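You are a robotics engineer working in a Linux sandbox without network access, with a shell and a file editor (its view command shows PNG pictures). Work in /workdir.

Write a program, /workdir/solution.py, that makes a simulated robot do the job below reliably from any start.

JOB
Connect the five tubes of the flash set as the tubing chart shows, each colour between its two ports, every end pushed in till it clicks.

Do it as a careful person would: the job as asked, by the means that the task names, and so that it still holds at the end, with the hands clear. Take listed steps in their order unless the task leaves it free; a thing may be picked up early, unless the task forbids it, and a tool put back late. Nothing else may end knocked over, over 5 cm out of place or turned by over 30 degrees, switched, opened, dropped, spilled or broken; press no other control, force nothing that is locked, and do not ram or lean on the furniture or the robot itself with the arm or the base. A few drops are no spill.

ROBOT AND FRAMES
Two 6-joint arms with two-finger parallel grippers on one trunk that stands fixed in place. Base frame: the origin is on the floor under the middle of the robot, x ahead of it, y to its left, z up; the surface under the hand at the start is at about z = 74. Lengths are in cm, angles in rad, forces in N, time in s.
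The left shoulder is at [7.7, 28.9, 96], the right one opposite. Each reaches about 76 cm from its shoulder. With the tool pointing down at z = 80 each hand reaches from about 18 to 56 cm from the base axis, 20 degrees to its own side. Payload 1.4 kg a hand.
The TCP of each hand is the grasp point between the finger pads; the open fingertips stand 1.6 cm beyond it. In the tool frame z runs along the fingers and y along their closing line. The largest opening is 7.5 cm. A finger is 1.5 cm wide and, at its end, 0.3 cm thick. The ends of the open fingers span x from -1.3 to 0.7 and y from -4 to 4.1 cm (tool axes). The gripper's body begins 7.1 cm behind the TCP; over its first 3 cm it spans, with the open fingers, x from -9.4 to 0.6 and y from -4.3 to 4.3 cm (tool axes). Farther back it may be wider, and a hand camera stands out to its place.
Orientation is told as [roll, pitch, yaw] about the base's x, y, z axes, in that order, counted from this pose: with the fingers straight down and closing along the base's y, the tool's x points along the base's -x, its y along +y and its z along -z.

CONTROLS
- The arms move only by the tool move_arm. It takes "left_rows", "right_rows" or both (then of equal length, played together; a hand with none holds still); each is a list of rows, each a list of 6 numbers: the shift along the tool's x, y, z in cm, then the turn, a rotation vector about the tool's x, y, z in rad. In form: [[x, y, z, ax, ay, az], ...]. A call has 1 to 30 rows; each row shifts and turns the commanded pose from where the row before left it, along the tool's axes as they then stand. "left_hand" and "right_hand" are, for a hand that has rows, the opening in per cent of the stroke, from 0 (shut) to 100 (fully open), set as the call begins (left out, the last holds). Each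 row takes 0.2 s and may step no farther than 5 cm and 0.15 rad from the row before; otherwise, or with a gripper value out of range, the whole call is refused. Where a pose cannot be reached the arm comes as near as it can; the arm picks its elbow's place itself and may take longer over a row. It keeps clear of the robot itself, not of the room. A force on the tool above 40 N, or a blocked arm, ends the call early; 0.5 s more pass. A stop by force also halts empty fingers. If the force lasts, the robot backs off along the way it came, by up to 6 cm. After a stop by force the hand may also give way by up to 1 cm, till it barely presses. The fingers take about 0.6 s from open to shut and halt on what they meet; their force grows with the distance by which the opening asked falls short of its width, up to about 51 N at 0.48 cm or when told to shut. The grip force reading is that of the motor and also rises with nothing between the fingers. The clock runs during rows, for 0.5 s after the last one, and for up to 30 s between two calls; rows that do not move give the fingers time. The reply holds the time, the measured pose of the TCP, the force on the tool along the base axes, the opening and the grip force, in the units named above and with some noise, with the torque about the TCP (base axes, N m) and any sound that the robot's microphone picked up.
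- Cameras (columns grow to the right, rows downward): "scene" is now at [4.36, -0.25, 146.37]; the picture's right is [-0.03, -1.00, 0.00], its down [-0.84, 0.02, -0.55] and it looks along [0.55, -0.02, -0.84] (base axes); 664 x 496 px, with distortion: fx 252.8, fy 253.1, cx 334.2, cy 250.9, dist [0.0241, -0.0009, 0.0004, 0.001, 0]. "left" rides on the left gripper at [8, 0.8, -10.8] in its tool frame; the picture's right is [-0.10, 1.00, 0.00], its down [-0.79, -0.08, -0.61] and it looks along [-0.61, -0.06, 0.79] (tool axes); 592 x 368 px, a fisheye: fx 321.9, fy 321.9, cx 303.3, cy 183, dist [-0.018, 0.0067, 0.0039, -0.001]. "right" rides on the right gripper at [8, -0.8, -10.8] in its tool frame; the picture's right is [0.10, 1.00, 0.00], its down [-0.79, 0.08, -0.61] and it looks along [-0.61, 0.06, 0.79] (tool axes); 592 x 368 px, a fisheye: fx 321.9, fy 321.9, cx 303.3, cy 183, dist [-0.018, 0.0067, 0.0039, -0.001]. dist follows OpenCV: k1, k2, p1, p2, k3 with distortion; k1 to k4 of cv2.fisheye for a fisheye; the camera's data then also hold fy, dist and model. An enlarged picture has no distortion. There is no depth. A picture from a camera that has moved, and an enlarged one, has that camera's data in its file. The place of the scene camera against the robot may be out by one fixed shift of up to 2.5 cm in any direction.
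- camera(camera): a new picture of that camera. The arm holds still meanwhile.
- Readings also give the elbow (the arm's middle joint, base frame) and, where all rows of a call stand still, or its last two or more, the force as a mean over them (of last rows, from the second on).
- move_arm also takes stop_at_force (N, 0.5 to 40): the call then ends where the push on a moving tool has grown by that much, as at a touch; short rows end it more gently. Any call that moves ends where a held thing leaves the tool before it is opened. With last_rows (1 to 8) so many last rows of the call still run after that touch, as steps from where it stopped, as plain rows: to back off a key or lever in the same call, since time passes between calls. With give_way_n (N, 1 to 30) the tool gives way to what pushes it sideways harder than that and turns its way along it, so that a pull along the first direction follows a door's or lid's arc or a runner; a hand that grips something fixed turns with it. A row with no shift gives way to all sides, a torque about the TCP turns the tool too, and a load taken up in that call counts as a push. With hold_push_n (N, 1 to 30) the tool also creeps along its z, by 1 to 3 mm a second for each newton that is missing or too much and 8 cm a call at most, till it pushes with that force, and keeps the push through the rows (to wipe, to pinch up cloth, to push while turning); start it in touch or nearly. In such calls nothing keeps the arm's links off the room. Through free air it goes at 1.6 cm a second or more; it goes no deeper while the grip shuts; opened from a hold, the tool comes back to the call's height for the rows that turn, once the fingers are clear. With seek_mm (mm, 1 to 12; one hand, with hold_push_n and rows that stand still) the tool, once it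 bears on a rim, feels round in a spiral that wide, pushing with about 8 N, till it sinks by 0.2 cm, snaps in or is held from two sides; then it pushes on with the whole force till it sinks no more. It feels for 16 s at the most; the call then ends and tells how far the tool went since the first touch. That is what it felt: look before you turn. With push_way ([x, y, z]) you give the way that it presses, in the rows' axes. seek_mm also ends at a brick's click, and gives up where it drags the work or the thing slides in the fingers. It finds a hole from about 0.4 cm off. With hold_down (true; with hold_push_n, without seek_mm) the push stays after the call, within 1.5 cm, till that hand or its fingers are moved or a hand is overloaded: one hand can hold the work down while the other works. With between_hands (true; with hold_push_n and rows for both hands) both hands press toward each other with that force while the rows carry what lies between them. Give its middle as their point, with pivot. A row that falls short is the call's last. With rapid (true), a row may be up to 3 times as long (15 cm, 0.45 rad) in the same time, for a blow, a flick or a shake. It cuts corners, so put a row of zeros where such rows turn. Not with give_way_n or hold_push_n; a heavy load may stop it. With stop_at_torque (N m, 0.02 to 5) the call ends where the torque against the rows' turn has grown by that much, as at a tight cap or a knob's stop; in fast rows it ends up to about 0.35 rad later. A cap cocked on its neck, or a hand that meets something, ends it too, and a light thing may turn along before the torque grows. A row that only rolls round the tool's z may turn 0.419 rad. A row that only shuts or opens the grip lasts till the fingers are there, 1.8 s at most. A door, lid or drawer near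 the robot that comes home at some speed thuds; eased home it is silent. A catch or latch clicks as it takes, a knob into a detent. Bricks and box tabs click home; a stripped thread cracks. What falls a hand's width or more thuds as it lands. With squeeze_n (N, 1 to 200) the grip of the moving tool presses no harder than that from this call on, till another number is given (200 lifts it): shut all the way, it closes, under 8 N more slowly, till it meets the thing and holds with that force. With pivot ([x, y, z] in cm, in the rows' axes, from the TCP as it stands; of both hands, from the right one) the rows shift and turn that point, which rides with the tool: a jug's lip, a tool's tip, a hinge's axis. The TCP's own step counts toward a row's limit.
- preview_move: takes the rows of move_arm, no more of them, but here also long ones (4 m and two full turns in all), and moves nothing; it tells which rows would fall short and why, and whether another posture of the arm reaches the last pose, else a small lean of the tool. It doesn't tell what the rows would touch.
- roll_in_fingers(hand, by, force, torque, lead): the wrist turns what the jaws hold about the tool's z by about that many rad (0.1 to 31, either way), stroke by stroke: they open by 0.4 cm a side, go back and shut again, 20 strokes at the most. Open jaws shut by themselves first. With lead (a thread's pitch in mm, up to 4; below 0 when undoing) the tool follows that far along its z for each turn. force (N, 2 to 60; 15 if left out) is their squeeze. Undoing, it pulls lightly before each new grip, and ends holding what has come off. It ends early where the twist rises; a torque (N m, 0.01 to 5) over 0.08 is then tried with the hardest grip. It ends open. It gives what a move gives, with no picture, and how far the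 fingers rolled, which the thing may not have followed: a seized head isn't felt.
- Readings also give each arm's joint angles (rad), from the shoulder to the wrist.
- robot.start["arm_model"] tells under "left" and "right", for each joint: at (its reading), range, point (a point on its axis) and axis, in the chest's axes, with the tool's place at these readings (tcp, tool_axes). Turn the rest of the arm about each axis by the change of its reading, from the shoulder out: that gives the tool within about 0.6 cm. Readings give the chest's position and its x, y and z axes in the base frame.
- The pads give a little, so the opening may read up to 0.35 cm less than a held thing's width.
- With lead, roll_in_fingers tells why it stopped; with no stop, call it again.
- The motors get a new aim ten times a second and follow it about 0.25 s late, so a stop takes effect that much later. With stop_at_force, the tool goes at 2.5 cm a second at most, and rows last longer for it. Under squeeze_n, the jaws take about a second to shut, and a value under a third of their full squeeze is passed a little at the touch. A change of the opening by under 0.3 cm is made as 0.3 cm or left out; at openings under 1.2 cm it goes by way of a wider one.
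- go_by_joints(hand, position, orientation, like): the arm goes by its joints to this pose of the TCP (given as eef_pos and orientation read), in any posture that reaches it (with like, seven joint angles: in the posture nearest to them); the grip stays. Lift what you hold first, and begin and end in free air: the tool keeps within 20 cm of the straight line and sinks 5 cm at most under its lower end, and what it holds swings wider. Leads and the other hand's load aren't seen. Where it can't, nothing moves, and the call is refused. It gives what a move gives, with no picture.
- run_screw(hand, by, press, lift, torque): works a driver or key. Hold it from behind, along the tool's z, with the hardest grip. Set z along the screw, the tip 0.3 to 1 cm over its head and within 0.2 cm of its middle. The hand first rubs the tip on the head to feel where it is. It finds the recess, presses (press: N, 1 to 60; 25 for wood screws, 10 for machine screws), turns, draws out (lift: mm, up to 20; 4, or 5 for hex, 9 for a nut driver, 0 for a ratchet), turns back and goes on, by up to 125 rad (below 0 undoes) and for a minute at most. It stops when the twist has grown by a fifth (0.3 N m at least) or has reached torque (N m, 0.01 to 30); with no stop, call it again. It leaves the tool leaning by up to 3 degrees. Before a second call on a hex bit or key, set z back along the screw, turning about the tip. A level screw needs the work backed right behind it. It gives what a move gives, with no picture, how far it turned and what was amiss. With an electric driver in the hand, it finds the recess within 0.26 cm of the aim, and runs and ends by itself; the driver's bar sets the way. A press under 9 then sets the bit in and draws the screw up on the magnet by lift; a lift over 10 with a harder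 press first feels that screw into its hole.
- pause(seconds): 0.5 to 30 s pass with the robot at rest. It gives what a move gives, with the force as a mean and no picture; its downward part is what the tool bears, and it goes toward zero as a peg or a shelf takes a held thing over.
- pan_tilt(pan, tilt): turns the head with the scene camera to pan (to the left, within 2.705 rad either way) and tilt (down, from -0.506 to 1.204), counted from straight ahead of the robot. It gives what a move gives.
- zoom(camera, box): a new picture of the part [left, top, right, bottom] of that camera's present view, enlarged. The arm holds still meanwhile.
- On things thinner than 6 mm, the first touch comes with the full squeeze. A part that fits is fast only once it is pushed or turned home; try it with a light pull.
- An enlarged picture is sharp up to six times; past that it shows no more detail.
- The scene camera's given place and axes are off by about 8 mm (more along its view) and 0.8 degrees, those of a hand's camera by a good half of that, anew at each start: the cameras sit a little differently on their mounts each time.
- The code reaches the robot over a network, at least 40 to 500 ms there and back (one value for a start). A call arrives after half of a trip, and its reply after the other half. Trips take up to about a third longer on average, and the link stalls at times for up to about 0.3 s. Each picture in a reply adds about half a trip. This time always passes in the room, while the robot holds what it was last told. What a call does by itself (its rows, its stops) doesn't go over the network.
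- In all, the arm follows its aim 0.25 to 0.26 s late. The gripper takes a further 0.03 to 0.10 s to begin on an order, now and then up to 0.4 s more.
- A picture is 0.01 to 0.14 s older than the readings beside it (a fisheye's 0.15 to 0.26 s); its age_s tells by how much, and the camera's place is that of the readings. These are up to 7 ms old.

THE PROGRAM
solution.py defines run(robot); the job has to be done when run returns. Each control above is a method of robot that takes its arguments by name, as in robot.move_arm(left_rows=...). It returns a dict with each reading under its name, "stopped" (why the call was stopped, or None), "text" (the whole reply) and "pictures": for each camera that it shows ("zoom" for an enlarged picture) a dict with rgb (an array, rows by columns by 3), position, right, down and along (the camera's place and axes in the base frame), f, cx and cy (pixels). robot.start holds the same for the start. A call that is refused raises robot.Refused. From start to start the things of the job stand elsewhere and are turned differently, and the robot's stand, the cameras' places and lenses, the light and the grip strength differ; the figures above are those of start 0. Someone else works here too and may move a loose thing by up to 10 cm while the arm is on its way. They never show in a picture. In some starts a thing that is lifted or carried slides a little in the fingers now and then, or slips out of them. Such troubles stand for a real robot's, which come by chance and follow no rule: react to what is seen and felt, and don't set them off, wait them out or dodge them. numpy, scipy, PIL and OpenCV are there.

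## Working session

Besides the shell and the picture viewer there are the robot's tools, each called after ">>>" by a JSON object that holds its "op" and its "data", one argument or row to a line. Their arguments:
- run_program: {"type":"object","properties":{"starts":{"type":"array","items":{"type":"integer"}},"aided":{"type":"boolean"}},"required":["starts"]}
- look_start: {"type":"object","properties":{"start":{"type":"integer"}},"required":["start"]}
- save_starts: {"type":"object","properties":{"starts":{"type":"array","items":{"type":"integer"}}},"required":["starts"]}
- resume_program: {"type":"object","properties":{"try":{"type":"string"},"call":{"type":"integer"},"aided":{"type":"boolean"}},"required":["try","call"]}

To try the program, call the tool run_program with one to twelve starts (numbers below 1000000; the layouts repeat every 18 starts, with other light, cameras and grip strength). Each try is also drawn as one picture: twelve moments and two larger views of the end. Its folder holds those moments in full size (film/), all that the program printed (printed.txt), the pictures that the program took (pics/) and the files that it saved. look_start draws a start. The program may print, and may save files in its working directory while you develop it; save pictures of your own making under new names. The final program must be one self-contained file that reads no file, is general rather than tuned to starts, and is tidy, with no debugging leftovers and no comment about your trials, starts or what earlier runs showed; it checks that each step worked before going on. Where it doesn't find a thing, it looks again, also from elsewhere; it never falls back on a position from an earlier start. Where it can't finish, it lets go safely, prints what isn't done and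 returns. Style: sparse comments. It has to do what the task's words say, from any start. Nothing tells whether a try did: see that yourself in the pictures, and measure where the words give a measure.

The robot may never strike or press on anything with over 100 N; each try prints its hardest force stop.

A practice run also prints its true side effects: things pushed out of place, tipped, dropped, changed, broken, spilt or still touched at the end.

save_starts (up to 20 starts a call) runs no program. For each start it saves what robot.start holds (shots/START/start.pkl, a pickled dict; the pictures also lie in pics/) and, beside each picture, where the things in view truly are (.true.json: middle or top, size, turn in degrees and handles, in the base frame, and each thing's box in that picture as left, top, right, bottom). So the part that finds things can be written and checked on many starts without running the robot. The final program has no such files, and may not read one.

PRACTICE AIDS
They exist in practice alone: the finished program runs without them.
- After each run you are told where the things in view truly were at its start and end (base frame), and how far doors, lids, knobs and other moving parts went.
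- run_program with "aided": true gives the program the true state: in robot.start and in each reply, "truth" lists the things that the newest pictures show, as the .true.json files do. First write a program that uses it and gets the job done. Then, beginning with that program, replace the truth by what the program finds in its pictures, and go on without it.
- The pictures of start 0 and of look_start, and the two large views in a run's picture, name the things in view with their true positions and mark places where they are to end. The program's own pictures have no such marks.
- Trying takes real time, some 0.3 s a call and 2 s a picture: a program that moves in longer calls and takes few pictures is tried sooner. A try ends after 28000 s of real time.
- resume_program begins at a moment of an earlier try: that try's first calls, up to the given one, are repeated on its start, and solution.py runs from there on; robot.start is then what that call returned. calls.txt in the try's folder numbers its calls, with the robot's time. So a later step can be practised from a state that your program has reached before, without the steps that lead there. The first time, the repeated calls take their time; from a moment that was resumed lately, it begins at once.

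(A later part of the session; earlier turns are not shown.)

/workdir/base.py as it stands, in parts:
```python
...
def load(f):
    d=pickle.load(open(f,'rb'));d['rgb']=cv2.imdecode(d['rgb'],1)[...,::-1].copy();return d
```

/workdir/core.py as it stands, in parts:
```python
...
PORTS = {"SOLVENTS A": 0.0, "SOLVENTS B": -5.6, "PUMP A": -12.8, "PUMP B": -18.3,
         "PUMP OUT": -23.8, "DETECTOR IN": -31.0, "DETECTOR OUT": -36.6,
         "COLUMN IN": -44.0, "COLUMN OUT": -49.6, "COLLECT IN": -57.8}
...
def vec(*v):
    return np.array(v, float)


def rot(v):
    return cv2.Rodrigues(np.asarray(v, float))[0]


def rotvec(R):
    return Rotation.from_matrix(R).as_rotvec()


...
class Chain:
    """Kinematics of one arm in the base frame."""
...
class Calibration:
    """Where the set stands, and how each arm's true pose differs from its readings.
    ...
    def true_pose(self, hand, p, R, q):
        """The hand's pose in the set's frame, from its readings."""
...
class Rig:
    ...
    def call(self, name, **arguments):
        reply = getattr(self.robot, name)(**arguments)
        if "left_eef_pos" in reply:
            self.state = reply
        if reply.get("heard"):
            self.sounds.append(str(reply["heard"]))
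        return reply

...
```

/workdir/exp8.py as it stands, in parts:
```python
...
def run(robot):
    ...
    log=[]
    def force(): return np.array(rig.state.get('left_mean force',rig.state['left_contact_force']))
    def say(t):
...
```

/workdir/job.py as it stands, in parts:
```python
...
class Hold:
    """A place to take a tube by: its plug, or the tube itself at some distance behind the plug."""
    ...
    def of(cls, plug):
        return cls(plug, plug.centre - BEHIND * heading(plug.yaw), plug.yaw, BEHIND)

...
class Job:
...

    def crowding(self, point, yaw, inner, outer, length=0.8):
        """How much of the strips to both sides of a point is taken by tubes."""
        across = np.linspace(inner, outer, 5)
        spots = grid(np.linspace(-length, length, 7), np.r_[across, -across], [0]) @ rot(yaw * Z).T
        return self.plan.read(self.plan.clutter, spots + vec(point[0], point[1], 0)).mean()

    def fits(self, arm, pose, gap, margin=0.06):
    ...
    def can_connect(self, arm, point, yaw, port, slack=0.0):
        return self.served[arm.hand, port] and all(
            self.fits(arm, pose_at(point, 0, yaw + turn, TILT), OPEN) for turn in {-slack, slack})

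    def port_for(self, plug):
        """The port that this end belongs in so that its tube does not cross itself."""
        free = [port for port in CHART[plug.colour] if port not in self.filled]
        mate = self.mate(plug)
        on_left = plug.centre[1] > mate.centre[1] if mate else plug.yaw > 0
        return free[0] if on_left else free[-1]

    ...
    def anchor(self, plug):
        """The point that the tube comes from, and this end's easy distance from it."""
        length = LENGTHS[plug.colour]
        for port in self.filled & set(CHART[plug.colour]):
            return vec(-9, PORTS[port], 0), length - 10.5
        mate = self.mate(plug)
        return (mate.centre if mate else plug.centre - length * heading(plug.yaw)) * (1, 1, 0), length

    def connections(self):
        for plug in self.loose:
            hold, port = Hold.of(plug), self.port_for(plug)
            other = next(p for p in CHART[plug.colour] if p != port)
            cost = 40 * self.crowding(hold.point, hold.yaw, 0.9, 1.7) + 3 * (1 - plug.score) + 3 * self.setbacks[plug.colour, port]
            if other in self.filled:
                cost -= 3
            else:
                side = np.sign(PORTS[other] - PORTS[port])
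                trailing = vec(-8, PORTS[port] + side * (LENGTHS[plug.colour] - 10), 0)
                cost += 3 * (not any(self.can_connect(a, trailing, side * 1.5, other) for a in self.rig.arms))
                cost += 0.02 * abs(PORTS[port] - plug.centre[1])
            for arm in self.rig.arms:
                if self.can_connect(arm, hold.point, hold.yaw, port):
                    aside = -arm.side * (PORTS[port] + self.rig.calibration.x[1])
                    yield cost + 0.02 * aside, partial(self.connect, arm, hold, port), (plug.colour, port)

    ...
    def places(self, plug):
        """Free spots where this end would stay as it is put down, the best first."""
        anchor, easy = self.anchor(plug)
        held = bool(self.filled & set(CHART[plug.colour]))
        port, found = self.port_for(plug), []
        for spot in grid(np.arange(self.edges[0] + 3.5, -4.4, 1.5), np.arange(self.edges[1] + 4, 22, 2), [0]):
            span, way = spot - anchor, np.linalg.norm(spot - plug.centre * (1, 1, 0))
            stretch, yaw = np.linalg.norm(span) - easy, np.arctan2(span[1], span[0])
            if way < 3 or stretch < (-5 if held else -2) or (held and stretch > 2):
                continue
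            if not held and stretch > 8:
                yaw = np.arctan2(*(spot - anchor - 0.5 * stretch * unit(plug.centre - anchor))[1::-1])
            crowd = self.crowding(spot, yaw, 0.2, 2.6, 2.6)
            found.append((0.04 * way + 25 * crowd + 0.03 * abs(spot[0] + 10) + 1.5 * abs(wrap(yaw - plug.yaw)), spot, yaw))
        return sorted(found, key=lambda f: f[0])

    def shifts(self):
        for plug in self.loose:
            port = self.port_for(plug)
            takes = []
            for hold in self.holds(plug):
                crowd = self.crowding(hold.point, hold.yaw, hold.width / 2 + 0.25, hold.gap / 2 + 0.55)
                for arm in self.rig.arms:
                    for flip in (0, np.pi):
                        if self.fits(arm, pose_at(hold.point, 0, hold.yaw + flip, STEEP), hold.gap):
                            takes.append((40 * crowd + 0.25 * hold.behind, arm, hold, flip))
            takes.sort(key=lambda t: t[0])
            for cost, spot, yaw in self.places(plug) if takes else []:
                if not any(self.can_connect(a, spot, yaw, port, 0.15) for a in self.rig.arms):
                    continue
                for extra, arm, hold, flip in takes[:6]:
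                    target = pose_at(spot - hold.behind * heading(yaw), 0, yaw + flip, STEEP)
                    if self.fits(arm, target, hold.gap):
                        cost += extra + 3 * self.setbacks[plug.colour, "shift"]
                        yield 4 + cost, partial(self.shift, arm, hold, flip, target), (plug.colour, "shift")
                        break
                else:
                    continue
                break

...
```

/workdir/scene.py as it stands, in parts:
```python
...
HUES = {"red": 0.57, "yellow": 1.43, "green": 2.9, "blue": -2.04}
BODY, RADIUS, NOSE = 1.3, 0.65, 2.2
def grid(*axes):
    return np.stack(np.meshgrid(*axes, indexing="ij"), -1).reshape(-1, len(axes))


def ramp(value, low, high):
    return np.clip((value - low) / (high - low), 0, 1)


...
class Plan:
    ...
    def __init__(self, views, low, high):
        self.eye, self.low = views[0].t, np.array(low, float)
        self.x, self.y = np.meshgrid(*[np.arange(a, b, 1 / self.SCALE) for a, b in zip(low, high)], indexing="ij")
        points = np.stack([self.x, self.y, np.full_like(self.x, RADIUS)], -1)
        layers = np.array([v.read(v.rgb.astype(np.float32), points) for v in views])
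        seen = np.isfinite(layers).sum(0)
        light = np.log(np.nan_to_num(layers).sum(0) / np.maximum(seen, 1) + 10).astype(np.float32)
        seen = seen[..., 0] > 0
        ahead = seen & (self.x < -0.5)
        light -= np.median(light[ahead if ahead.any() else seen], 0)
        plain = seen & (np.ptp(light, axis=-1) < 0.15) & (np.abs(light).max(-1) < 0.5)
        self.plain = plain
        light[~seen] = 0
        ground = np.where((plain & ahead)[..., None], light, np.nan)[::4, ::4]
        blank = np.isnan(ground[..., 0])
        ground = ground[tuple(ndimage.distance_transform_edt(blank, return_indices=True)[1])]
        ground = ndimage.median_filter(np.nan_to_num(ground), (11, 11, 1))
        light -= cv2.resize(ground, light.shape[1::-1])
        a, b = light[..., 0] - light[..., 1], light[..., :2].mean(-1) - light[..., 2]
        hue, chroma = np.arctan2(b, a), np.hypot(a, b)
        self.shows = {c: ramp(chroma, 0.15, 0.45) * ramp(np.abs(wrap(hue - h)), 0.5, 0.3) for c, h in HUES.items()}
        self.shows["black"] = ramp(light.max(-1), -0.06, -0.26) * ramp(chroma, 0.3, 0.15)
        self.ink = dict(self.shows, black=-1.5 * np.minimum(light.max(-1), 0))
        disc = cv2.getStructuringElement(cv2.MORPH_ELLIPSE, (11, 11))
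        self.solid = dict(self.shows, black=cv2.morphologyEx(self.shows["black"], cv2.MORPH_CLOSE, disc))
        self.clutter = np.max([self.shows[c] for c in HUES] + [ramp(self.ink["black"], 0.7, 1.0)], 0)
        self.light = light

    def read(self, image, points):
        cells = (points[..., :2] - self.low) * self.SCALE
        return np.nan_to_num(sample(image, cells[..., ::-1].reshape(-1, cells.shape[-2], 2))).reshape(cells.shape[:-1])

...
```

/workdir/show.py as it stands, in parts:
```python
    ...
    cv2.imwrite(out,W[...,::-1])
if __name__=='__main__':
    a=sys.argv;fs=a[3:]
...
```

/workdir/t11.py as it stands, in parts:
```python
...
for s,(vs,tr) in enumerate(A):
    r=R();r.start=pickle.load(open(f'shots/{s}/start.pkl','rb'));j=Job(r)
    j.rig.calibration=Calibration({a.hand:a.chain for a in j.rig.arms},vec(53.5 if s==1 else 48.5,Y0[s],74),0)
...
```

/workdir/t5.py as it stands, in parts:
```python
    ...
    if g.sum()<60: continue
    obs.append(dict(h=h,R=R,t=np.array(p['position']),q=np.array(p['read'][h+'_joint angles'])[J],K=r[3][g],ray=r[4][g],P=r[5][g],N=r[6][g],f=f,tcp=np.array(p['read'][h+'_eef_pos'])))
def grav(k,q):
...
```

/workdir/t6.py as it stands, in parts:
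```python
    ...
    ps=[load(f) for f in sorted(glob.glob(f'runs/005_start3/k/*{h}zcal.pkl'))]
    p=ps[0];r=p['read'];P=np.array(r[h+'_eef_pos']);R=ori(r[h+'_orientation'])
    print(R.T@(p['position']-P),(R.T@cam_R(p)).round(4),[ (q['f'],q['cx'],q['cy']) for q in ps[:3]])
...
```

```bash
cd /workdir; python3 - <<'E'
s=open('job.py').read()
s=s.replace('''                cost += 0.02 * abs(PORTS[port] - plug.centre[1])
''','''                cost += 0.02 * abs(PORTS[port] - plug.centre[1])
                cost += 5 * (side * (self.anchor(plug)[0][1] - PORTS[port]) < 3)
''')
s=s.replace('''    def crowding(self, point, yaw, inner, outer, length=0.8):
        """How much of the strips to both sides of a point is taken by tubes."""
        across = np.linspace(inner, outer, 5)
        spots = grid(np.linspace(-length, length, 7), np.r_[across, -across], [0]) @ rot(yaw * Z).T
        return self.plan.read(self.plan.clutter, spots + vec(point[0], point[1], 0)).mean()
''','''    def crowding(self, colour, point, yaw, inner, outer, length=0.8):
        """How much of the strips to both sides of a point is taken by tubes of other colours."""
        across = np.linspace(inner, outer, 5)
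        spots = grid(np.linspace(-length, length, 7), np.r_[across, -across], [0]) @ rot(yaw * Z).T
        return self.plan.read(self.plan.others[colour], spots + vec(point[0], point[1], 0)).mean()
''')
s=s.replace("self.crowding(hold.point, hold.yaw, 0.9, 1.7)","self.crowding(plug.colour, hold.point, hold.yaw, 0.7, 1.7)")
s=s.replace("self.crowding(spot,","self.crowding(plug.colour, spot,").replace("self.crowding(hold.point, hold.yaw, hold.width / 2 + 0.25,","self.crowding(plug.colour, hold.point, hold.yaw, hold.width / 2,")
s=s.replace('''            port = self.port_for(plug)
            takes = []
''','''            port, body = self.port_for(plug), Hold.of(plug)
            if (any(self.can_connect(arm, body.point, body.yaw, port) for arm in self.rig.arms)
                    and self.crowding(plug.colour, body.point, body.yaw, 0.7, 1.7) < 0.05
                    and self.setbacks[plug.colour, port] <= self.setbacks[plug.colour, "shift"]):
                continue
            takes = []
''')
s=s.replace("0.25 * hold.behind, arm","0.25 * hold.behind + (hold.behind > BODY), arm")
open('job.py','w').write(s)
s=open('scene.py').read()
a=s.index("        self.clutter =");b=s.index("        self.light = light")
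s=s[:a]+'''        near = cv2.dilate(np.max([self.shows[c] for c in HUES], 0), np.ones((5, 5)))
        tubes = dict(self.shows, black=ramp(self.ink["black"], 0.7, 1.0) * (1 - near))
        self.others = {c: np.max([tubes[o] for o in tubes if o != c], 0) for c in tubes}
'''+s[b:]
open('scene.py','w').write(s)
E
python3 t11.py | grep -v '^ R\|^loose' | cut -c1-330
```

```text
0 [-18.8 -74.2] LLBBBBBRRR
 C [(6.3, 'r', ('blue', 'PUMP B')), (6.2, 'l', ('green', 'DETECTOR IN')), (0.1, 'r', ('black', 'COLLECT IN')), (1.7, 'r', ('black', 'DETECTOR OUT'))] 0.1
 S [(5.0, 'l', 'red', 0.3, 0, [-6.3, 19.5, 1.6]), (8.4, 'l', 'red', 8.3, 0, [-12.5, -22.4, -1.9]), (5.7, 'l', 'blue', 0.3, 3, [-10.8, 3.5, -1.6]), (4.8, 'l', 'yellow', 0.3, 3, [-13.7, -32.5, -1.2]), (4.6, 'r', 'yellow', 0.3, 0, [-4.8, -67.9, -1.4])] 2.7
1 [-18.8 -74.3] LLLLLBBBRR
 C [(-0.1, 'l', ('red', 'PUMP A')), (-0.4, 'l', ('red', 'SOLVENTS A')), (9.0, 'l', ('green', 'DETECTOR IN')), (0.8, 'l', ('black', 'DETECTOR OUT'))] 0.1
 S [(5.5, 'l', 'blue', 0.3, 3, [-12.3, -4.6, -1.6]), (6.6, 'l', 'green', 3.8, 0, [-9.9, 0.0, 1.8]), (6.9, 'r', 'black', 3.8, 3, [-4.9, -64.5, 1.6])] 11.2
2 [-18.7 -74.2] LLBBBBBRRR
 C [(-0.1, 'l', ('red', 'PUMP A')), (-0.1, 'l', ('red', 'SOLVENTS A')), (6.1, 'r', ('blue', 'PUMP B')), (6.2, 'l', ('green', 'DETECTOR IN'))] 0.1
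 S [(5.8, 'r', 'green', 0.3, 3, [-12.2, -57.9, 1.6]), (15.3, 'r', 'black', 11.3, 3, [-6.1, -53.0, 1.4])] 0.7
3 [-18.8 -74.1] LBBBBBBRRR
 C [(1.0, 'r', ('blue', 'SOLVENTS B')), (6.1, 'r', ('blue', 'PUMP B')), (0.3, 'r', ('yellow', 'PUMP OUT')), (0.5, 'r', ('yellow', 'COLUMN IN')), (6.3, 'l', ('green', 'DETECTOR IN')), (0.7, 'r', ('black', 'DETECTOR OUT'))] 0.1
 S [(4.8, 'l', 'red', 0.3, 0, [-4.8, 21.6, 1.7]), (5.6, 'r', 'green', 0.3, 3, [-10.8, -53.8, 1.5]), (6.9, 'r', 'black', 3.8, 0, [-8.9, -56.3, -1.7])] 0.6
4 [-18.8 -74.1] LBBBBBBRRR
 C [(0.1, 'l', ('red', 'PUMP A')), (-0.0, 'l', ('red', 'SOLVENTS A')), (1.1, 'r', ('blue', 'SOLVENTS B')), (6.2, 'r', ('blue', 'PUMP B')), (0.2, 'r', ('yellow', 'PUMP OUT')), (0.3, 'r', ('yellow', 'COLUMN IN')), (6.3, 'l', ('green', 'DETECTOR IN'))] 0.1
 S [(5.8, 'r', 'green', 0.3, 3, [-4.8, -47.8, 1.7]), (4.9, 'r', 'black', 0.3, 0, [-6.3, -55.8, -1.6]), (6.9, 'l', 'black', 3.8, 0, [-6.2, 14.1, 1.6])] 0.8
5 [-18.8 -74.2] LLLLBBBBBR
 C [(-0.4, 'l', ('red', 'SOLVENTS A')), (6.0, 'l', ('green', 'DETECTOR IN')), (1.1, 'l', ('green', 'COLUMN OUT')), (0.8, 'l', ('black', 'DETECTOR OUT'))] 0.1
 S [(5.5, 'l', 'blue', 0.3, 3, [-7.8, -4.5, -1.7]), (5.0, 'r', 'black', 0.3, 0, [-7.8, -69.9, -1.6])] 14.8
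6 [-18.8 -74.2] LLLBBBBBRR
 C [(-0.2, 'l', ('red', 'PUMP A')), (-0.1, 'l', ('red', 'SOLVENTS A')), (6.4, 'r', ('blue', 'PUMP B')), (1.6, 'r', ('yellow', 'PUMP OUT')), (0.6, 'r', ('yellow', 'COLUMN IN')), (5.9, 'l', ('green', 'DETECTOR IN'))] 0.1
 S [(5.5, 'l', 'blue', 0.3, 3, [-6.3, -6.5, -1.7]), (7.2, 'r', 'green', 0.3, 3, [-9.3, -61.9, 1.6]), (4.8, 'l', 'black', 0.3, 3, [-12.2, -18.5, -1.3]), (4.8, 'r', 'black', 0.3, 0, [-7.8, -65.9, -1.7])] 0.9
7 [-18.7 -74.1] LLBBBBBRRR
 C [(6.3, 'r', ('blue', 'PUMP B')), (0.2, 'r', ('yellow', 'PUMP OUT')), (6.0, 'l', ('green', 'DETECTOR IN'))] 0.1
 S [(4.9, 'l', 'red', 0.3, 0, [-7.7, 11.6, 1.7]), (5.8, 'l', 'blue', 0.3, 3, [-9.2, 1.6, -1.7]), (8.4, 'r', 'yellow', 11.3, 3, [-7.0, -50.8, 1.6]), (5.3, 'r', 'green', 0.3, 3, [-9.2, -55.8, 1.7]), (12.8, 'r', 'black', 5.3, 3, [-8.6, -56.8, 1.5]), (6.8, 'l', 'black', 5.3, 0, [-6.3, -1.4, 1.6])] 1.2
8 [-18.7 -74.1] LLBBBBBRRR
 C [(-0.0, 'l', ('red', 'PUMP A')), (-0.1, 'l', ('red', 'SOLVENTS A')), (6.2, 'l', ('green', 'DETECTOR IN')), (2.2, 'r', ('black', 'DETECTOR OUT'))] 0.1
 S [(4.5, 'r', 'blue', 0.3, 0, [-12.1, -67.8, -1.9]), (4.6, 'r', 'yellow', 0.3, 0, [-7.7, -65.8, -1.7]), (6.6, 'l', 'yellow', 3.8, 3, [-9.9, -27.8, -1.4]), (5.7, 'r', 'green', 0.3, 3, [-7.7, -57.8, 1.6]), (4.7, 'r', 'black', 0.3, 0, [-6.2, -57.8, -1.6])] 3.7
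```

>>> {"op": "run_program", "data": {
  "starts": [4]
}}

```text
start 4: the program ran to its end; ended at 2459 s after 1351 calls; force stops 6, the hardest at 108 N; side effects: flash blue a on the floor; flash blue b on the floor; picture: runs/009_start4/film.png
truly, at the start (base frame, cm): red tube middle [41.5, 18.9, 74.3]; red tube end middle [42.3, 34.9, 74.6], turned 176.0 degrees; red tube end middle [40.7, 2.9, 74.6], turned 177.0 degrees; blue tube middle [35.6, -31.5, 74.3]; blue tube end middle [36.8, -15.6, 74.6], turned 176.0 degrees; blue tube end middle [34.5, -47.5, 74.6], turned 176.0 degrees; yellow tube middle [39.7, -25.7, 74.3]; yellow tube end middle [40.5, -6.0, 74.6], turned 178.0 degrees; yellow tube end middle [39.0, -45.4, 74.6], turned 178.0 degrees; green tube middle [36.6, 22.3, 74.3]; green tube end middle [38.3, 41.1, 74.6], turned 175.0 degrees; green tube end middle [35.0, 3.4, 74.6], turned 174.0 degrees; black tube middle [44.1, 2.7, 74.3]; black tube end middle [45.6, 22.9, 74.6], turned 176.0 degrees; black tube end middle [42.6, -17.4, 74.6], turned 175.0 degrees
truly, at the end (base frame, cm): red tube middle [39.0, 15.1, 75.2]; red tube end middle [47.2, 21.8, 76.5], turned -53.0 degrees; red tube end middle [47.2, 9.0, 76.6], turned 126.0 degrees; blue tube middle [41.6, 20.8, 0.5]; blue tube end middle [33.7, 18.0, 0.6], turned -124.0 degrees; blue tube end middle [35.8, 32.0, 0.6], turned -132.0 degrees; yellow tube middle [37.8, -12.2, 75.2]; yellow tube end middle [47.2, -2.0, 76.7], turned 150.0 degrees; yellow tube end middle [47.2, -22.2, 76.6], turned -116.0 degrees; green tube middle [34.0, -16.0, 74.6]; green tube end middle [47.2, -9.2, 76.6], turned 37.0 degrees; green tube end middle [33.9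, -23.7, 74.8], turned -133.0 degrees; black tube middle [35.6, -26.0, 75.4]; black tube end middle [42.6, -14.3, 74.8], turned 180.0 degrees; black tube end middle [47.2, -36.0, 76.6], turned 116.0 degrees; mug middle [49.0, -70.0, 77.7], turned -50.0 degrees
LECT IN 0.83
loose gre(-12.8,-44.6,-25|0.96) bla(-6.0,-36.1,0|0.95)
[2099] cost 2.8 right hand: black to DETECTOR OUT
  seen [-0.06 -0.01 -0.03] 0.9
  down [ 0.08 -0.1   0.11] [-9.81 -2.57 15.43]
  gap 1.34
  sight False [0. 0. 0.]
  push [ -2.97 -36.55   2.02] [] x [-2.34, -2.21, -2.08, -1.93, -1.8, -1.74, -1.65, -1.58, -1.47, -1.4] end [ -1.4  -37.     2.69 -21.86  -0.42  -1.03]
  push [ -3.04 -36.62   2.35] [] x [-2.35, -2.24, -2.07, -1.93, -1.85, -1.77, -1.68, -1.63, -1.56, -1.49] end [ -1.49 -37.01   2.85 -15.16   2.44  -7.9 ]
  push [ -2.97 -36.33   2.22] [] x [-2.34, -2.28, -2.21, -2.13] end [ -2.13 -36.44   2.4   -9.69  -0.7   -0.43]
  push [ -3.08 -36.25   1.71] [] x [-2.35, -2.28, -2.2, -2.11] end [ -2.11 -36.42   1.96  -9.21   0.07   0.04]
  push [ -2.95 -36.64   1.66] [] x [-2.34, -2.25, -2.2, -2.12] end [ -2.12 -36.85   1.9   -8.02  -0.38  -1.84]
  push [ -3.02 -36.89   1.77] [] x [-2.32, -2.27, -2.19, -2.13] end [ -2.13 -37.01   2.04  -8.78   0.11  -2.78]
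  push [ -3.09 -36.9    2.11] [] x [-2.25, -2.02, -1.93, -1.87, -1.78, -1.72, -1.66, -1.58, -1.49, -1.45] end [ -1.45 -37.09   2.85 -23.54   1.65   2.42]
  HALTED the black plug did not click into DETECTOR OUT
  SOLVENTS A 0.88  PUMP A 0.92  SOLVENTS B 0.00  COLUMN IN 0.81  PUMP OUT 0.86  DETECTOR IN 0.94  COLLECT IN 0.84
loose gre(-14.2,-45.6,-43|0.94) bla(-5.9,-36.4,1|0.95)
[2287] cost 5.8 right hand: black to DETECTOR OUT
  seen [-0.12  0.03 -0.02] 0.9
  down [-0.01 -0.08  0.13] [-6.98 -2.61 11.98]
  gap 1.34
  sight False [0. 0. 0.]
  push [ -2.98 -36.59   1.93] [] x [-2.49, -2.44, -2.34, -2.06, -1.94, -1.83, -1.69, -1.6, -1.52, -1.44] end [ -1.44 -37.05   2.66 -25.02   0.01   2.77]
  push [ -3.08 -36.55   2.38] [] x [-2.44, -2.41, -2.32, -2.29] end [ -2.29 -36.77   2.56  -3.85  -0.34  -8.  ]
  push [ -3.05 -36.31   2.12] [] x [-2.45, -2.4, -2.32, -2.26] end [ -2.26 -36.48   2.31  -9.32   0.36   0.1 ]
  push [ -3.   -36.33   1.72] [] x [-2.47, -2.41, -2.33, -2.27] end [ -2.27 -36.42   2.02  -7.42   0.79  -0.47]
  push [ -3.   -36.55   1.61] [] x [-2.49, -2.43, -2.35, -2.25] end [ -2.25 -36.8    1.99 -10.85   0.02   1.45]
  push [ -2.92 -36.87   1.81] [] x [-2.48, -2.42, -2.33, -2.3] end [ -2.3  -37.16   2.05  -7.34   0.43  -0.76]
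  push [ -2.9  -36.84   2.22] [] x [-2.36, -2.21, -2.07, -2.0, -1.92, -1.84, -1.79, -1.69, -1.62, -1.53] end [ -1.53 -37.1    2.81 -20.99   1.96  -4.08]
  HALTED the black plug did not click into DETECTOR OUT
open ports: {'DETECTOR OUT', 'PUMP B', 'COLUMN OUT'}
```

```bash
cd /workdir; grep -v '^  [A-Z]* [A-Z]* [01]\.' runs/009_start4/printed.txt | cut -c1-190 | head -150
```

```text
left 7 [ 0.78  0.48 -0.28] [48.07 21.46 73.76 -0.  ]
right 7 [-1.04 -0.05  0.7 ] [47.78 20.71 73.92 -0.03]

loose red(-7.8,-18.9,-93|0.96) red(-6.2,13.1,86|0.95) blu(-11.7,-37.5,84|0.96) blu(-14.0,-69.2,-93|0.96) yel(-8.0,-27.8,87|0.93) yel(-9.5,-67.2,-91|0.88) gre(-13.5,-18.4,-95|0.97) gre(-10.2,
[69] cost 0.0 left hand: red to SOLVENTS A
  seen [-0.2   0.02  0.  ] 0.97
  down [-0.06  0.05  0.16] [-1.08 -1.61  7.11]
  gap 1.34
  sight True [-0.01 -0.03  0.05]
  push [-3.1  -0.01  1.88] ['snap'] x [-2.48, -2.28, -2.14, -1.87, -1.53, -1.29] end [ -1.29   0.25   2.18 -21.19   0.88   8.24]
loose red(-6.9,-22.9,-53|0.95) blu(-11.7,-37.5,84|0.96) blu(-14.0,-69.2,-93|0.96) yel(-8.0,-27.8,87|0.93) yel(-9.5,-67.2,-91|0.89) gre(-13.5,-18.4,-91|0.97) gre(-10.2,19.3,83|0.96) bla(-6.0,
[124] cost -2.8 left hand: red to PUMP A
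  seen [-0.02  0.08 -0.04] 0.97
  down [-0.1  -0.02  0.13] [-3.25  3.39  7.5 ]
  gap 1.34
  sight True [-0.01 -0.01  0.01]
  push [ -3.   -12.87   2.01] ['snap'] x [-2.52, -2.35, -2.15, -1.93, -1.75, -1.32] end [ -1.32 -12.56   2.33 -14.79   2.11  -0.33]
loose blu(-11.7,-37.5,84|0.96) blu(-14.0,-69.2,-93|0.96) yel(-8.0,-27.8,86|0.93) yel(-9.5,-67.2,-92|0.89) gre(-13.5,-18.3,-91|0.97) gre(-10.2,19.3,83|0.96) bla(-5.9,-39.2,-93|0.91) bla(-3.0,
[178] cost 0.2 right hand: yellow to PUMP OUT
  seen [0.04 0.1  0.01] 0.97
  down [-0.18  0.13  0.1 ] [-2.4  -5.47 12.52]
  gap 1.34
  sight True [-0.03  0.02  0.01]
  push [ -2.91 -23.8    1.9 ] ['snap'] x [-2.44, -2.18, -1.94, -1.75, -1.56, -1.14] end [ -1.14 -24.26   2.26 -14.95  -1.89   1.6 ]
loose blu(-11.6,-37.5,81|0.96) blu(-14.0,-69.2,-93|0.96) yel(-10.7,-56.6,-82|0.93) gre(-13.5,-18.3,-91|0.97) gre(-10.2,19.3,83|0.96) bla(-5.9,-39.2,-94|0.92) bla(-3.0,1.1,85|0.76)
[234] cost -3.3 right hand: yellow to COLUMN IN
  seen [-0.11 -0.37 -0.02] 0.97
  down [-0.02 -0.21  0.31] [-4.73  3.95 14.18]
  gap 1.34
  sight True [ 0.    0.07 -0.  ]
  push [ -3.   -44.08   1.96] ['snap'] x [-2.13, -1.89, -1.64, -1.53, -1.41, -0.92] end [ -0.92 -44.28   2.47 -11.6    0.31  -0.74]
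loose blu(-11.7,-37.5,83|0.96) blu(-14.0,-69.2,-93|0.96) gre(-13.5,-18.4,-91|0.97) gre(-10.2,19.3,83|0.96) bla(-5.9,-39.2,-93|0.91) bla(-3.0,1.1,85|0.75)
[285] cost 1.0 right hand: blue to SOLVENTS B
  seen [-0.07  0.17  0.01] 0.97
  down [-0.16  0.09  0.16] [-2.88 -7.33 16.98]
  gap 1.34
  sight False [0. 0. 0.]
  push [-2.95 -5.46  2.12] ['snap'] x [-2.15, -1.89, -1.58, -1.32, -1.02, -0.49] end [ -0.49  -5.81   2.31 -12.99   5.24   2.16]
loose blu(-13.2,-30.2,-82|0.96) gre(-10.2,19.3,83|0.96) gre(-13.0,-18.4,-93|0.95) bla(-6.0,-39.2,-95|0.92) bla(-3.0,1.1,85|0.75)
[341] cost 4.8 right hand: moving the black tube [ -5.9 -38.9   0.6] 0.3 0 [ -7.77 -55.8    0.    -1.66   0.2    0.  ]
  seen [0.09 0.63 0.01] 0.79
  HALTED stopped in row 3 (right hand): the force on the tool passed its limit at 53 N (the readings are from after the stop); the commanded pose is now the measured one
loose blu(-13.1,-30.2,-81|0.97) gre(-10.2,19.3,83|0.96) gre(-13.0,-18.3,-93|0.95) bla(-5.9,-39.2,-92|0.91) bla(-12.2,-42.6,-146|0.82)
[357] cost 5.0 left hand: blue to PUMP B
  seen [ 0.01 -0.19 -0.02] 0.96
  down [ 0.04 -0.31  0.46] [-1.11  3.49  9.51]
  HALTED the fingers landed on something
loose blu(-12.9,-30.3,-82|0.97) gre(-10.2,19.3,83|0.96) gre(-12.9,-18.4,-92|0.94) bla(-5.9,-39.2,-92|0.90) bla(-12.2,-42.7,-147|0.82)
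[391] cost 6.3 left hand: green to DETECTOR IN
  seen [-0.21  0.07  0.01] 0.97
  down [0.   0.07 0.25] [-0.95 -1.3   6.02]
  gap 1.34
  sight True [-0.02 -0.    0.  ]
  push [ -3.   -30.98   1.93] ['snap'] x [-2.23, -2.04, -1.84, -1.61, -1.42, -0.99] end [ -0.99 -30.57   2.26 -14.24  -0.92   1.21]
loose blu(-12.9,-30.5,-80|0.97) gre(-12.1,-24.9,-31|0.84) bla(-5.9,-39.2,-92|0.90) bla(-12.1,-42.7,-147|0.82)
[450] cost 0.7 right hand: green to COLUMN OUT
  HALTED stopped in row 10 (right hand): the force on the tool passed its limit at 108 N (the readings are from after the stop); the commanded pose is now the measured one
loose blu(-13.0,-30.5,-80|0.97) gre(-12.2,-24.9,-31|0.84) bla(-5.9,-39.2,-94|0.89) bla(-3.0,1.1,84|0.75)
[464] cost 3.6 right hand: green to COLUMN OUT
  seen [ 0.21 -0.18 -0.04] 0.83
  down [0.1  0.16 0.28] [-2.4  -2.56  6.72]
  gap 1.34
  sight True [-0.01  0.05 -0.02]
  push [ -3.02 -49.6    2.04] [] x [-1.8, -1.6, -1.46, -1.33, -1.25, -1.18, -1.09, -1.01, -0.97, -0.88] end [ -0.88 -49.92   3.    -7.69   4.6  -15.68]
  push [ -3.06 -49.63   2.32] [] x [-1.5, -1.3, -1.18, -1.13, -1.06, -0.95, -0.91, -0.87, -0.8, -0.7] end [ -0.7  -50.21   3.45 -17.17   2.62  -3.69]
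  push [ -3.   -49.25   2.2 ] [] x [-1.6, -1.18, -1.12, -1.04, -0.93, -0.9, -0.85, -0.75, -0.68, -0.63] end [ -0.63 -49.91   3.19 -18.74   3.27  -5.65]
  push [ -3.1  -49.34   1.75] [] x [-1.46, -1.17, -1.08, -1.03, -0.95, -0.91, -0.8, -0.76, -0.73, -0.63] end [ -0.63 -49.87   2.9  -16.63   4.57 -11.04]
  push [ -2.99 -49.6    1.63] [] x [-1.71, -1.21, -1.1, -1.02, -0.95, -0.87, -0.81, -0.75, -0.68, -0.61] end [ -0.61 -50.22   2.79 -15.74   2.4  -10.19]
  push [ -3.02 -49.91   1.78] [] x [-1.9, -1.21, -1.09, -1.0, -0.96, -0.9, -0.8, -0.77, -0.7, -0.63] end [ -0.63 -50.62   3.06 -14.03   2.49  -5.59]
  push [ -2.94 -49.89   2.17] [] x [-1.54, -1.17, -1.06, -1.0, -0.94, -0.87, -0.79, -0.74, -0.68, -0.6] end [ -0.6  -50.61   3.28 -19.98   4.2   -7.33]
  HALTED the green plug did not click into COLUMN OUT
loose blu(-15.7,-30.4,-95|0.97) gre(-6.5,-49.0,-13|0.91) bla(-5.9,-39.2,-94|0.89) bla(-3.0,1.1,85|0.76)
[719] cost 2.7 right hand: green to COLUMN OUT
  seen [ 0.03 -0.   -0.07] 0.9
  down [ 0.09 -0.08  0.18] [-15.43  -0.45  25.78]
  HALTED stopped in row 1 (right hand): the force on the tool passed its limit at 40 N (the readings are from after the stop); the commanded pose is now the measured one
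loose blu(-15.7,-30.4,-95|0.97) gre(-6.7,-48.8,-14|0.92) bla(-5.9,-39.2,-93|0.90) bla(-3.0,1.1,85|0.77)
[743] cost 5.7 right hand: green to COLUMN OUT
  seen [ 0.03  0.03 -0.09] 0.9
  down [ 0.06 -0.25  0.09] [-17.28   0.32  31.31]
  HALTED stopped in row 1 (right hand): the force on the tool passed its limit at 40 N (the readings are from after the stop); the commanded pose is now the measured one
loose blu(-15.7,-30.4,-95|0.97) gre(-7.3,-48.5,-14|0.92) bla(-5.9,-39.2,-93|0.90) bla(-3.0,1.1,85|0.76)
[768] cost 5.7 left hand: raking [-2.5  -4.66  0.   -1.57  0.1   0.4 ]
  HALTED stopped in row 8 (left hand): the force on the tool passed its limit at 46 N (the readings are from after the stop); the commanded pose is now the measured one
loose blu(-4.9,-8.3,15|0.97) gre(-7.3,-48.5,-14|0.92) bla(-6.0,-39.5,-94|0.92) bla(-3.5,0.4,65|0.85)
[798] cost 6.2 right hand: moving the green tube [ -7.6 -48.4   0.6] 0.3 0 [ -4.85 -53.8    0.    -1.39   0.2    0.  ]
  seen [ 0.06 -0.   -0.06] 0.94
  down [-0.11 -0.01  0.25] [-2.74 -0.12 12.9 ]
  gap 1.34
loose blu(-4.9,-8.3,15|0.97) gre(-7.1,-50.9,-34|0.93) bla(-5.9,-39.6,-93|0.91) bla(-3.5,0.4,65|0.85)
[829] cost 8.5 left hand: moving the blue tube [-8.6 -9.3  0. ] 3.8 0 [-5.69  8.2   0.    1.34  0.2   0.  ]
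  down [-0.15  0.05  0.21] [ 0.09 -0.29  7.44]
  gap 0.22
loose gre(-7.1,-50.9,-34|0.93) bla(-5.9,-39.6,-93|0.91) bla(-3.5,0.4,65|0.85)
[860] cost 8.6 right hand: moving the green tube [ -7.4 -50.7   0.6] 0.3 0 [ -4.85 -53.8    0.    -1.39   0.2    0.  ]
  seen [ 0.09 -0.11 -0.01] 0.94
  down [-0.02 -0.13  0.23] [-3.17  0.03 15.65]
  gap 1.22
loose gre(-6.9,-51.4,-41|0.91) bla(-6.0,-39.5,-95|0.93) bla(-3.5,0.4,65|0.85)
[889] cost 8.7 right hand: green to COLUMN OUT
  seen [ 0.1  -0.1  -0.01] 0.91
  down [-0.14 -0.18  0.24] [-6.98  2.37 16.56]
  gap 1.22
  sight True [ 0.    0.04 -0.01]
  HALTED stopped in row 6 (right hand): the arm was blocked; the commanded pose is now the measured one
loose gre(-5.9,-49.3,-17|0.91) bla(-6.0,-39.5,-95|0.93) bla(-3.5,0.4,65|0.86)
[945] cost 7.8 right hand: moving the black tube [ -5.9 -39.2   0.6] 0.3 0 [ -7.78 -55.8    0.    -1.65   0.2    0.  ]
  seen [0.1  0.04 0.01] 0.76
  down [ 0.13 -0.    0.23] [-2.75 -0.82  8.17]
  gap 1.34
loose gre(-5.8,-49.1,-15|0.85) bla(-4.6,-16.0,83|0.87) bla(-6.4,-56.2,-100|0.83)
[976] cost -0.2 right hand: black to COLLECT IN
  seen [-0.11 -0.16  0.12] 0.85
  down [ 0.05 -0.09  0.32] [-2.08  1.28  9.77]
  gap 1.34
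  sight True [-0.02 -0.08 -0.03]
  push [ -2.9  -57.73   2.03] [] x [-2.21, -2.16, -2.1, -1.95, -1.73, -1.67, -1.62, -1.54, -1.45, -1.37] end [ -1.37 -57.54   2.92 -18.68   0.15  -0.18]
  push [ -3.08 -57.7    2.35] [] x [-2.15, -2.01, -1.91, -1.79, -1.71, -1.63, -1.58, -1.53, -1.44, -1.39] end [ -1.39 -57.57   3.   -17.86   0.56  -3.97]
  push [ -2.94 -57.51   2.21] [] x [-2.1, -2.01, -1.94, -1.88, -1.8, -1.74, -1.66, -1.41, -1.33, -1.26] end [ -1.26 -57.43   2.82 -22.46   1.05   0.73]
  push [ -2.13 -57.68   2.25] [] x [-2.21, -2.2, -2.21, -2.15] end [ -2.15 -57.14   2.54   0.22  -0.7   -1.64]
  push [ -2.3  -57.95   2.  ] [] x [-2.24, -2.17, -2.08, -2.08, -1.97, -1.96, -1.9, -1.8, -1.77, -1.64] end [ -1.64 -57.63   3.47 -13.49   0.08  -5.73]
  push [ -3.06 -58.09   1.73] [] x [-2.16, -2.1, -2.03, -1.98, -1.9, -1.81, -1.77, -1.71, -1.65, -1.57] end [ -1.57 -57.94   2.44 -15.6   -0.42  -7.01]
  push [ -2.91 -58.16   2.2 ] [] x [-2.15, -2.1, -2.05, -1.95, -1.89, -1.84, -1.79, -1.7, -1.63, -1.58] end [ -1.58 -57.94   2.76 -19.86   0.    -4.84]
  HALTED the black plug did not click into COLLECT IN
loose gre(-6.7,-47.7,-10|0.92) bla(-5.0,-60.0,-35|0.96) bla(-5.7,-24.1,77|0.85)
[1206] cost 2.4 right hand: black to COLLECT IN
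  seen [ 0.1  -0.07  0.03] 0.84
  down [-0.01 -0.2   0.24] [-10.81   3.76  21.52]
  gap 1.34
  sight True [-0.01 -0.03 -0.02]
  push [ -3.08 -57.8    1.84] [] x [-2.44, -2.25, -2.05, -1.86, -1.75, -1.69, -1.59, -1.49, -1.41, -1.31] end [ -1.31 -57.58   2.72 -14.35  -0.41  -9.83]
  push [ -4.11 -57.22   1.92] [] x [-2.84, -2.4, -2.26, -2.19, -2.1, -2.02, -1.99, -1.88, -1.8, -1.74] end [ -1.74 -57.39   2.86 -20.13   1.38  -3.1 ]
  push [ -2.3  -57.66   2.53] [] x [-3.02, -3.14, -2.51, -2.17, -2.07, -2.02, -1.93, -1.92, -1.83, -1.76] end [ -1.76 -57.19   3.88 -10.76  -0.03  -5.96]
  push [ -3.02 -57.51   1.77] [] x [-2.22, -2.17, -2.11, -2.01, -1.97, -1.89, -1.82, -1.75, -1.71, -1.65] end [ -1.65 -57.34   2.57 -18.43   0.95  -5.15]
  push [ -2.28 -57.83   2.08] [] x [-2.9, -2.93, -2.18, -1.99, -1.92, -1.83, -1.85, -1.78, -1.71, -1.64] end [ -1.64 -57.68   3.45 -11.85  -0.38  -3.49]
  push [ -3.01 -58.06   1.76] [] x [-2.13, -2.06, -1.98, -1.96, -1.84, -1.81, -1.71, -1.68, -1.59, -1.52] end [ -1.52 -57.89   2.37 -20.46   0.8   -4.77]
  push [ -2.99 -58.09   2.06] [] x [-2.12, -2.07, -1.99, -1.92, -1.87, -1.76, -1.73, -1.65, -1.59, -1.52] end [ -1.52 -57.91   2.84 -17.65   0.33  -3.84]
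  HALTED the black plug did not click into COLLECT IN
loose gre(-7.1,-47.0,-6|0.93) bla(-5.4,-59.4,-33|0.96) bla(-5.6,-24.1,74|0.85)
[1445] cost 5.4 right hand: black to COLLECT IN
  seen [ 0.13 -0.1   0.03] 0.85
  down [ 0.14 -0.13  0.22] [-11.12   4.07  20.33]
  HALTED stopped in row 1 (right hand): the force on the tool passed its limit at 40 N (the readings are from after the stop); the commanded pose is now the measured one
loose gre(-7.1,-47.0,-6|0.93) bla(-4.8,-59.3,-34|0.96) bla(-5.7,-24.1,76|0.85)
[1466] cost 8.4 right hand: black to COLLECT IN
  seen [ 0.14 -0.09  0.04] 0.84
  down [ 0.01 -0.13  0.18] [-11.24   3.7   24.07]
  gap 1.34
  sight True [ 0.   -0.01 -0.01]
  HALTED stopped in row 6 (right hand): the arm was blocked; the commanded pose is now the measured one
```

View /workdir/runs/009_start4/film.png

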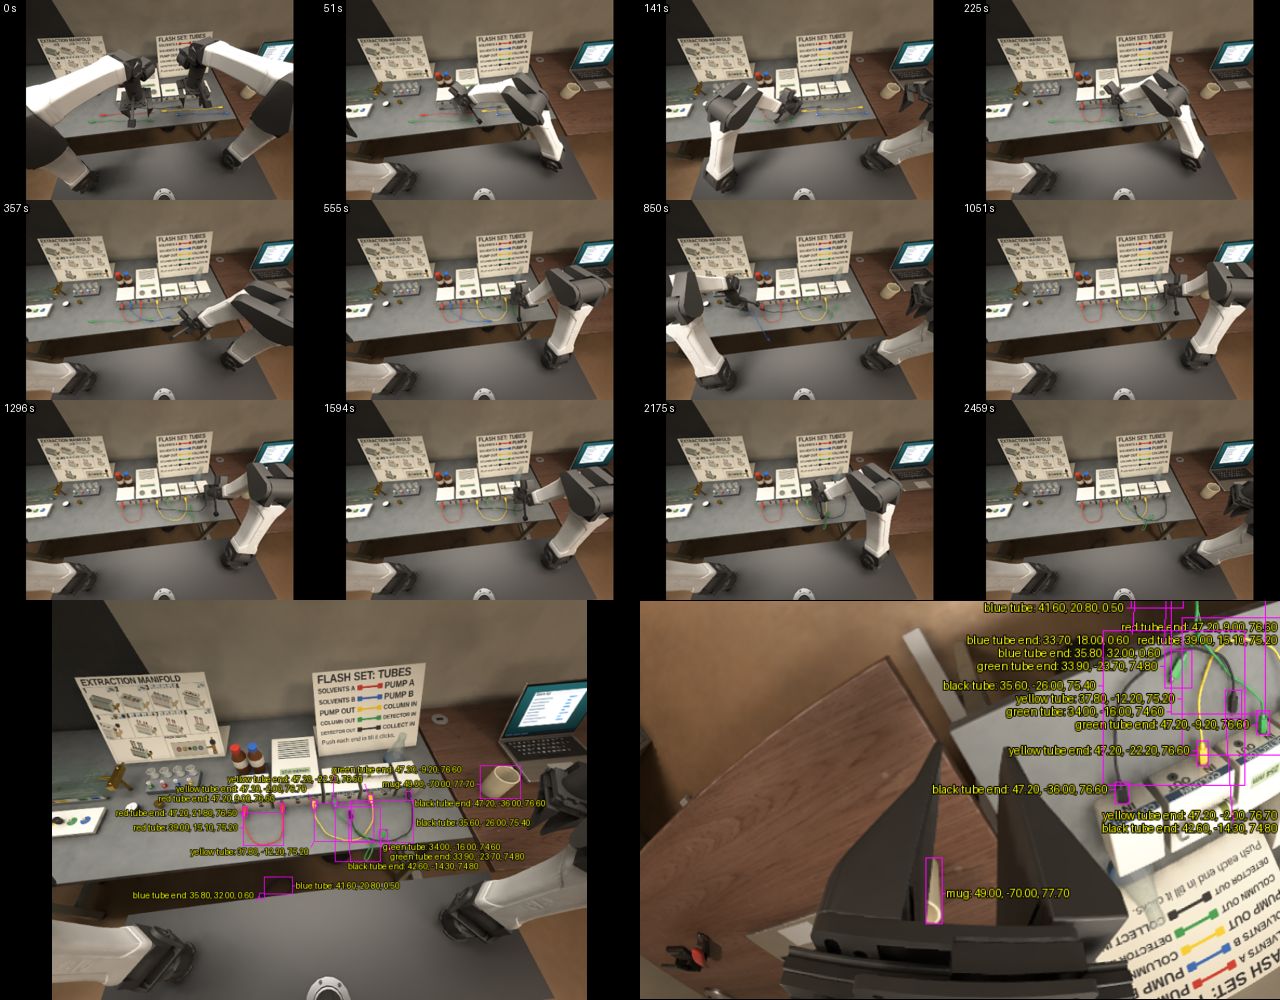

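```bash
cd /workdir; cat > lg.py <<'E'
import sys,pickle,glob
from job import *
np.set_printoptions(precision=2,suppress=True,linewidth=220)
def calls(run):
    f=open(f'{run}/calls.pkl','rb');out=[]
    while True:
        try: out.append(pickle.load(f))
        except Exception: return out
def rundir(a): return glob.glob(f'/workdir/runs/{a}*')[0]
if __name__=='__main__':
    run=rundir(sys.argv[1]);C=calls(run);t0,t1=float(sys.argv[2]),float(sys.argv[3]);h=sys.argv[4]
    st=pickle.load(open(run+'/start.pkl','rb'));cal=Calibration({k:Chain(st,k) for k in HANDS},vec(0,0,0),0)
    for c in C:
        r=c['read']
        if t0<=r['time_s']<=t1:
            cal.x=c['x'];R=Rotation.from_euler('xyz',r[h+'_orientation']).as_matrix()@DOWN;q=np.array(r[h+'_joint angles'])[JOINTS]
            p,Rt=cal.true_pose(h,np.array(r[h+'_eef_pos']),R,q);aim=c['aims'][HANDS.index(h)]
            e=Rotation.from_matrix(Rt@DOWN).as_euler('yxz')
            print(c['n'],r['time_s'],'/'.join(c['fn'][:2]),'tip',p+Rt@TIP,'ytl',vec(e[2],-e[0],e[1]),'lag',aim[0]-r[h+'_eef_pos'],round(np.linalg.norm(rotvec(aim[1]@R.T)),2),'q',q,'F',r[h+'_contact_force'],r[h+'_finger_gap'],r.get('heard',''),(r['stopped'] or '')[:70])
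E
python3 lg.py 009 340 362 right; python3 lg.py 009 445 470 right; python3 -c "
from lg import *
st=pickle.load(open('shots/4/start.pkl','rb'))
for h in HANDS: c=Chain(st,h);print(c.low,c.high)"
```

```text
190 341.0 withdraw/run tip [-21.95 -51.95  10.48] ytl [-0.4   0.31  0.15] lag [ -6.72 -19.17  14.35] 0.45 q [-0.13 -0.41  2.62  0.5   1.52  0.25] F [0.5, 0.2, -0.2] 2.66  
191 341.0 overview/survey tip [-21.95 -51.95  10.48] ytl [-0.4   0.31  0.15] lag [ -6.72 -19.17  14.35] 0.45 q [-0.13 -0.41  2.62  0.5   1.52  0.25] F [0.5, 0.2, -0.2] 2.66  
192 341.0 overview/survey tip [-21.95 -51.95  10.48] ytl [-0.4   0.31  0.15] lag [ -6.72 -19.17  14.35] 0.45 q [-0.13 -0.41  2.62  0.5   1.52  0.25] F [0.5, 0.2, -0.2] 2.66  
193 341.0 overview/survey tip [-21.95 -51.95  10.48] ytl [-0.4   0.31  0.15] lag [ -6.72 -19.17  14.35] 0.45 q [-0.13 -0.41  2.62  0.5   1.52  0.25] F [0.5, 0.2, -0.2] 2.66  
194 350.1 approach/take tip [  0.65 -18.02   6.03] ytl [-1.28  0.35  0.4 ] lag [ -5.34 -21.8   -0.66] 0.53 q [0.78 0.87 1.27 0.72 2.06 2.03] F [-14.8, -4.6, 21.2] 2.3  
195 350.1 spot_again/take tip [  0.65 -18.02   6.03] ytl [-1.28  0.35  0.4 ] lag [ -5.34 -21.8   -0.66] 0.53 q [0.78 0.87 1.27 0.72 2.06 2.03] F [-14.8, -4.6, 21.2] 2.3  
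196 352.0 take/shift tip [  0.48 -17.94   6.25] ytl [-1.27  0.36  0.38] lag [ -5.12 -21.25  -4.99] 0.53 q [0.78 0.88 1.23 0.77 2.06 2.02] F [-3.8, 1.6, 11.9] 2.34  stopped in row 3 (right hand): the force on the tool passed its limit 
197 353.7 let_go/run tip [  0.5  -17.92   6.26] ytl [-1.27  0.36  0.38] lag [-0.01 -0.02 -0.01] 0.0 q [0.78 0.88 1.24 0.77 2.06 2.02] F [-4.4, 0.5, 12.5] 2.34  
198 354.8 withdraw/run tip [  0.45 -17.82   6.39] ytl [-1.31  0.32  0.36] lag [-7.93  0.02 10.16] 0.6 q [0.77 0.89 1.21 0.8  2.02 2.05] F [-3.9, -1.4, 2.7] 2.34  
199 357.2 withdraw/run tip [-21.48 -37.09   1.44] ytl [-1.18  0.23  0.29] lag [ -6.17 -35.76  23.52] 0.78 q [0.69 0.1  2.74 0.02 1.87 1.82] F [0.8, 0.7, -1.1] 2.34  
200 357.2 overview/survey tip [-21.48 -37.09   1.44] ytl [-1.18  0.23  0.29] lag [ -6.17 -35.76  23.52] 0.78 q [0.69 0.1  2.74 0.02 1.87 1.82] F [0.8, 0.7, -1.1] 2.34  
201 357.2 overview/survey tip [-21.48 -37.09   1.44] ytl [-1.18  0.23  0.29] lag [ -6.17 -35.76  23.52] 0.78 q [0.69 0.1  2.74 0.02 1.87 1.82] F [0.8, 0.7, -1.1] 2.34  
202 357.2 overview/survey tip [-21.48 -37.09   1.44] ytl [-1.18  0.23  0.29] lag [ -6.17 -35.76  23.52] 0.78 q [0.69 0.1  2.74 0.02 1.87 1.82] F [0.8, 0.7, -1.1] 2.34  
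241 445.3 withdraw/run tip [-21.47 -37.04   1.47] ytl [-1.18  0.22  0.29] lag [ -6.19 -35.79  23.49] 0.79 q [0.69 0.09 2.74 0.02 1.87 1.82] F [-1.1, 0.9, 0.0] 2.34  
242 449.6 withdraw/run tip [-21.46 -37.04   1.47] ytl [-1.18  0.22  0.29] lag [ -6.2  -35.79  23.49] 0.79 q [0.69 0.09 2.74 0.01 1.87 1.82] F [0.6, 0.3, 0.0] 2.34  
243 449.6 overview/survey tip [-21.46 -37.04   1.47] ytl [-1.18  0.22  0.29] lag [ -6.2  -35.79  23.49] 0.79 q [0.69 0.09 2.74 0.01 1.87 1.82] F [0.6, 0.3, 0.0] 2.34  
244 449.6 overview/survey tip [-21.46 -37.04   1.47] ytl [-1.18  0.22  0.29] lag [ -6.2  -35.79  23.49] 0.79 q [0.69 0.09 2.74 0.01 1.87 1.82] F [0.6, 0.3, 0.0] 2.34  
245 449.6 overview/survey tip [-21.46 -37.04   1.47] ytl [-1.18  0.22  0.29] lag [ -6.2  -35.79  23.49] 0.79 q [0.69 0.09 2.74 0.01 1.87 1.82] F [0.6, 0.3, 0.0] 2.34  
246 456.2 approach/take tip [ -1.   -23.73   6.9 ] ytl [-0.66  0.44 -0.19] lag [-11.67  -0.88  -0.64] 0.23 q [0.7  1.2  0.58 1.37 2.04 1.29] F [5.9, 5.9, -5.0] 1.82  stopped in row 10 (right hand): the force on the tool passed its limit
247 457.9 let_go/run tip [ -0.01 -22.94   7.67] ytl [-0.73  0.47 -0.11] lag [-0.91 -0.73 -0.92] 0.11 q [0.7  1.16 0.6  1.33 2.05 1.36] F [1.5, 1.8, 0.1] 2.3  
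248 459.9 withdraw/run tip [ -7.48 -22.3   17.29] ytl [-0.34  0.36  0.07] lag [-0.35 -0.57 -0.48] 0.12 q [0.76 0.54 1.32 0.96 1.86 1.03] F [2.5, 2.8, 1.0] 2.3  
249 463.8 withdraw/run tip [-31.27 -67.28  21.87] ytl [-0.63 -0.04  0.13] lag [ 3.37 -1.91  4.01] 0.12 q [-1.02 -0.08  1.94  1.29  1.48 -0.45] F [-1.0, 1.0, 0.2] 2.3  
250 463.8 overview/survey tip [-31.27 -67.28  21.87] ytl [-0.63 -0.04  0.13] lag [ 3.37 -1.91  4.01] 0.12 q [-1.02 -0.08  1.94  1.29  1.48 -0.45] F [-1.0, 1.0, 0.2] 2.3  
251 463.8 overview/survey tip [-31.27 -67.28  21.87] ytl [-0.63 -0.04  0.13] lag [ 3.37 -1.91  4.01] 0.12 q [-1.02 -0.08  1.94  1.29  1.48 -0.45] F [-1.0, 1.0, 0.2] 2.3  
252 463.8 overview/survey tip [-31.27 -67.28  21.87] ytl [-0.63 -0.04  0.13] lag [ 3.37 -1.91  4.01] 0.12 q [-1.02 -0.08  1.94  1.29  1.48 -0.45] F [-1.0, 1.0, 0.2] 2.3  
[-2.58 -1.54  0.03 -1.54  0.03 -2.06] [3.02 2.06 3.05 1.54 3.11 2.06]
[-2.58 -1.54  0.03 -1.54  0.03 -2.06] [3.02 2.06 3.05 1.54 3.11 2.06]
```

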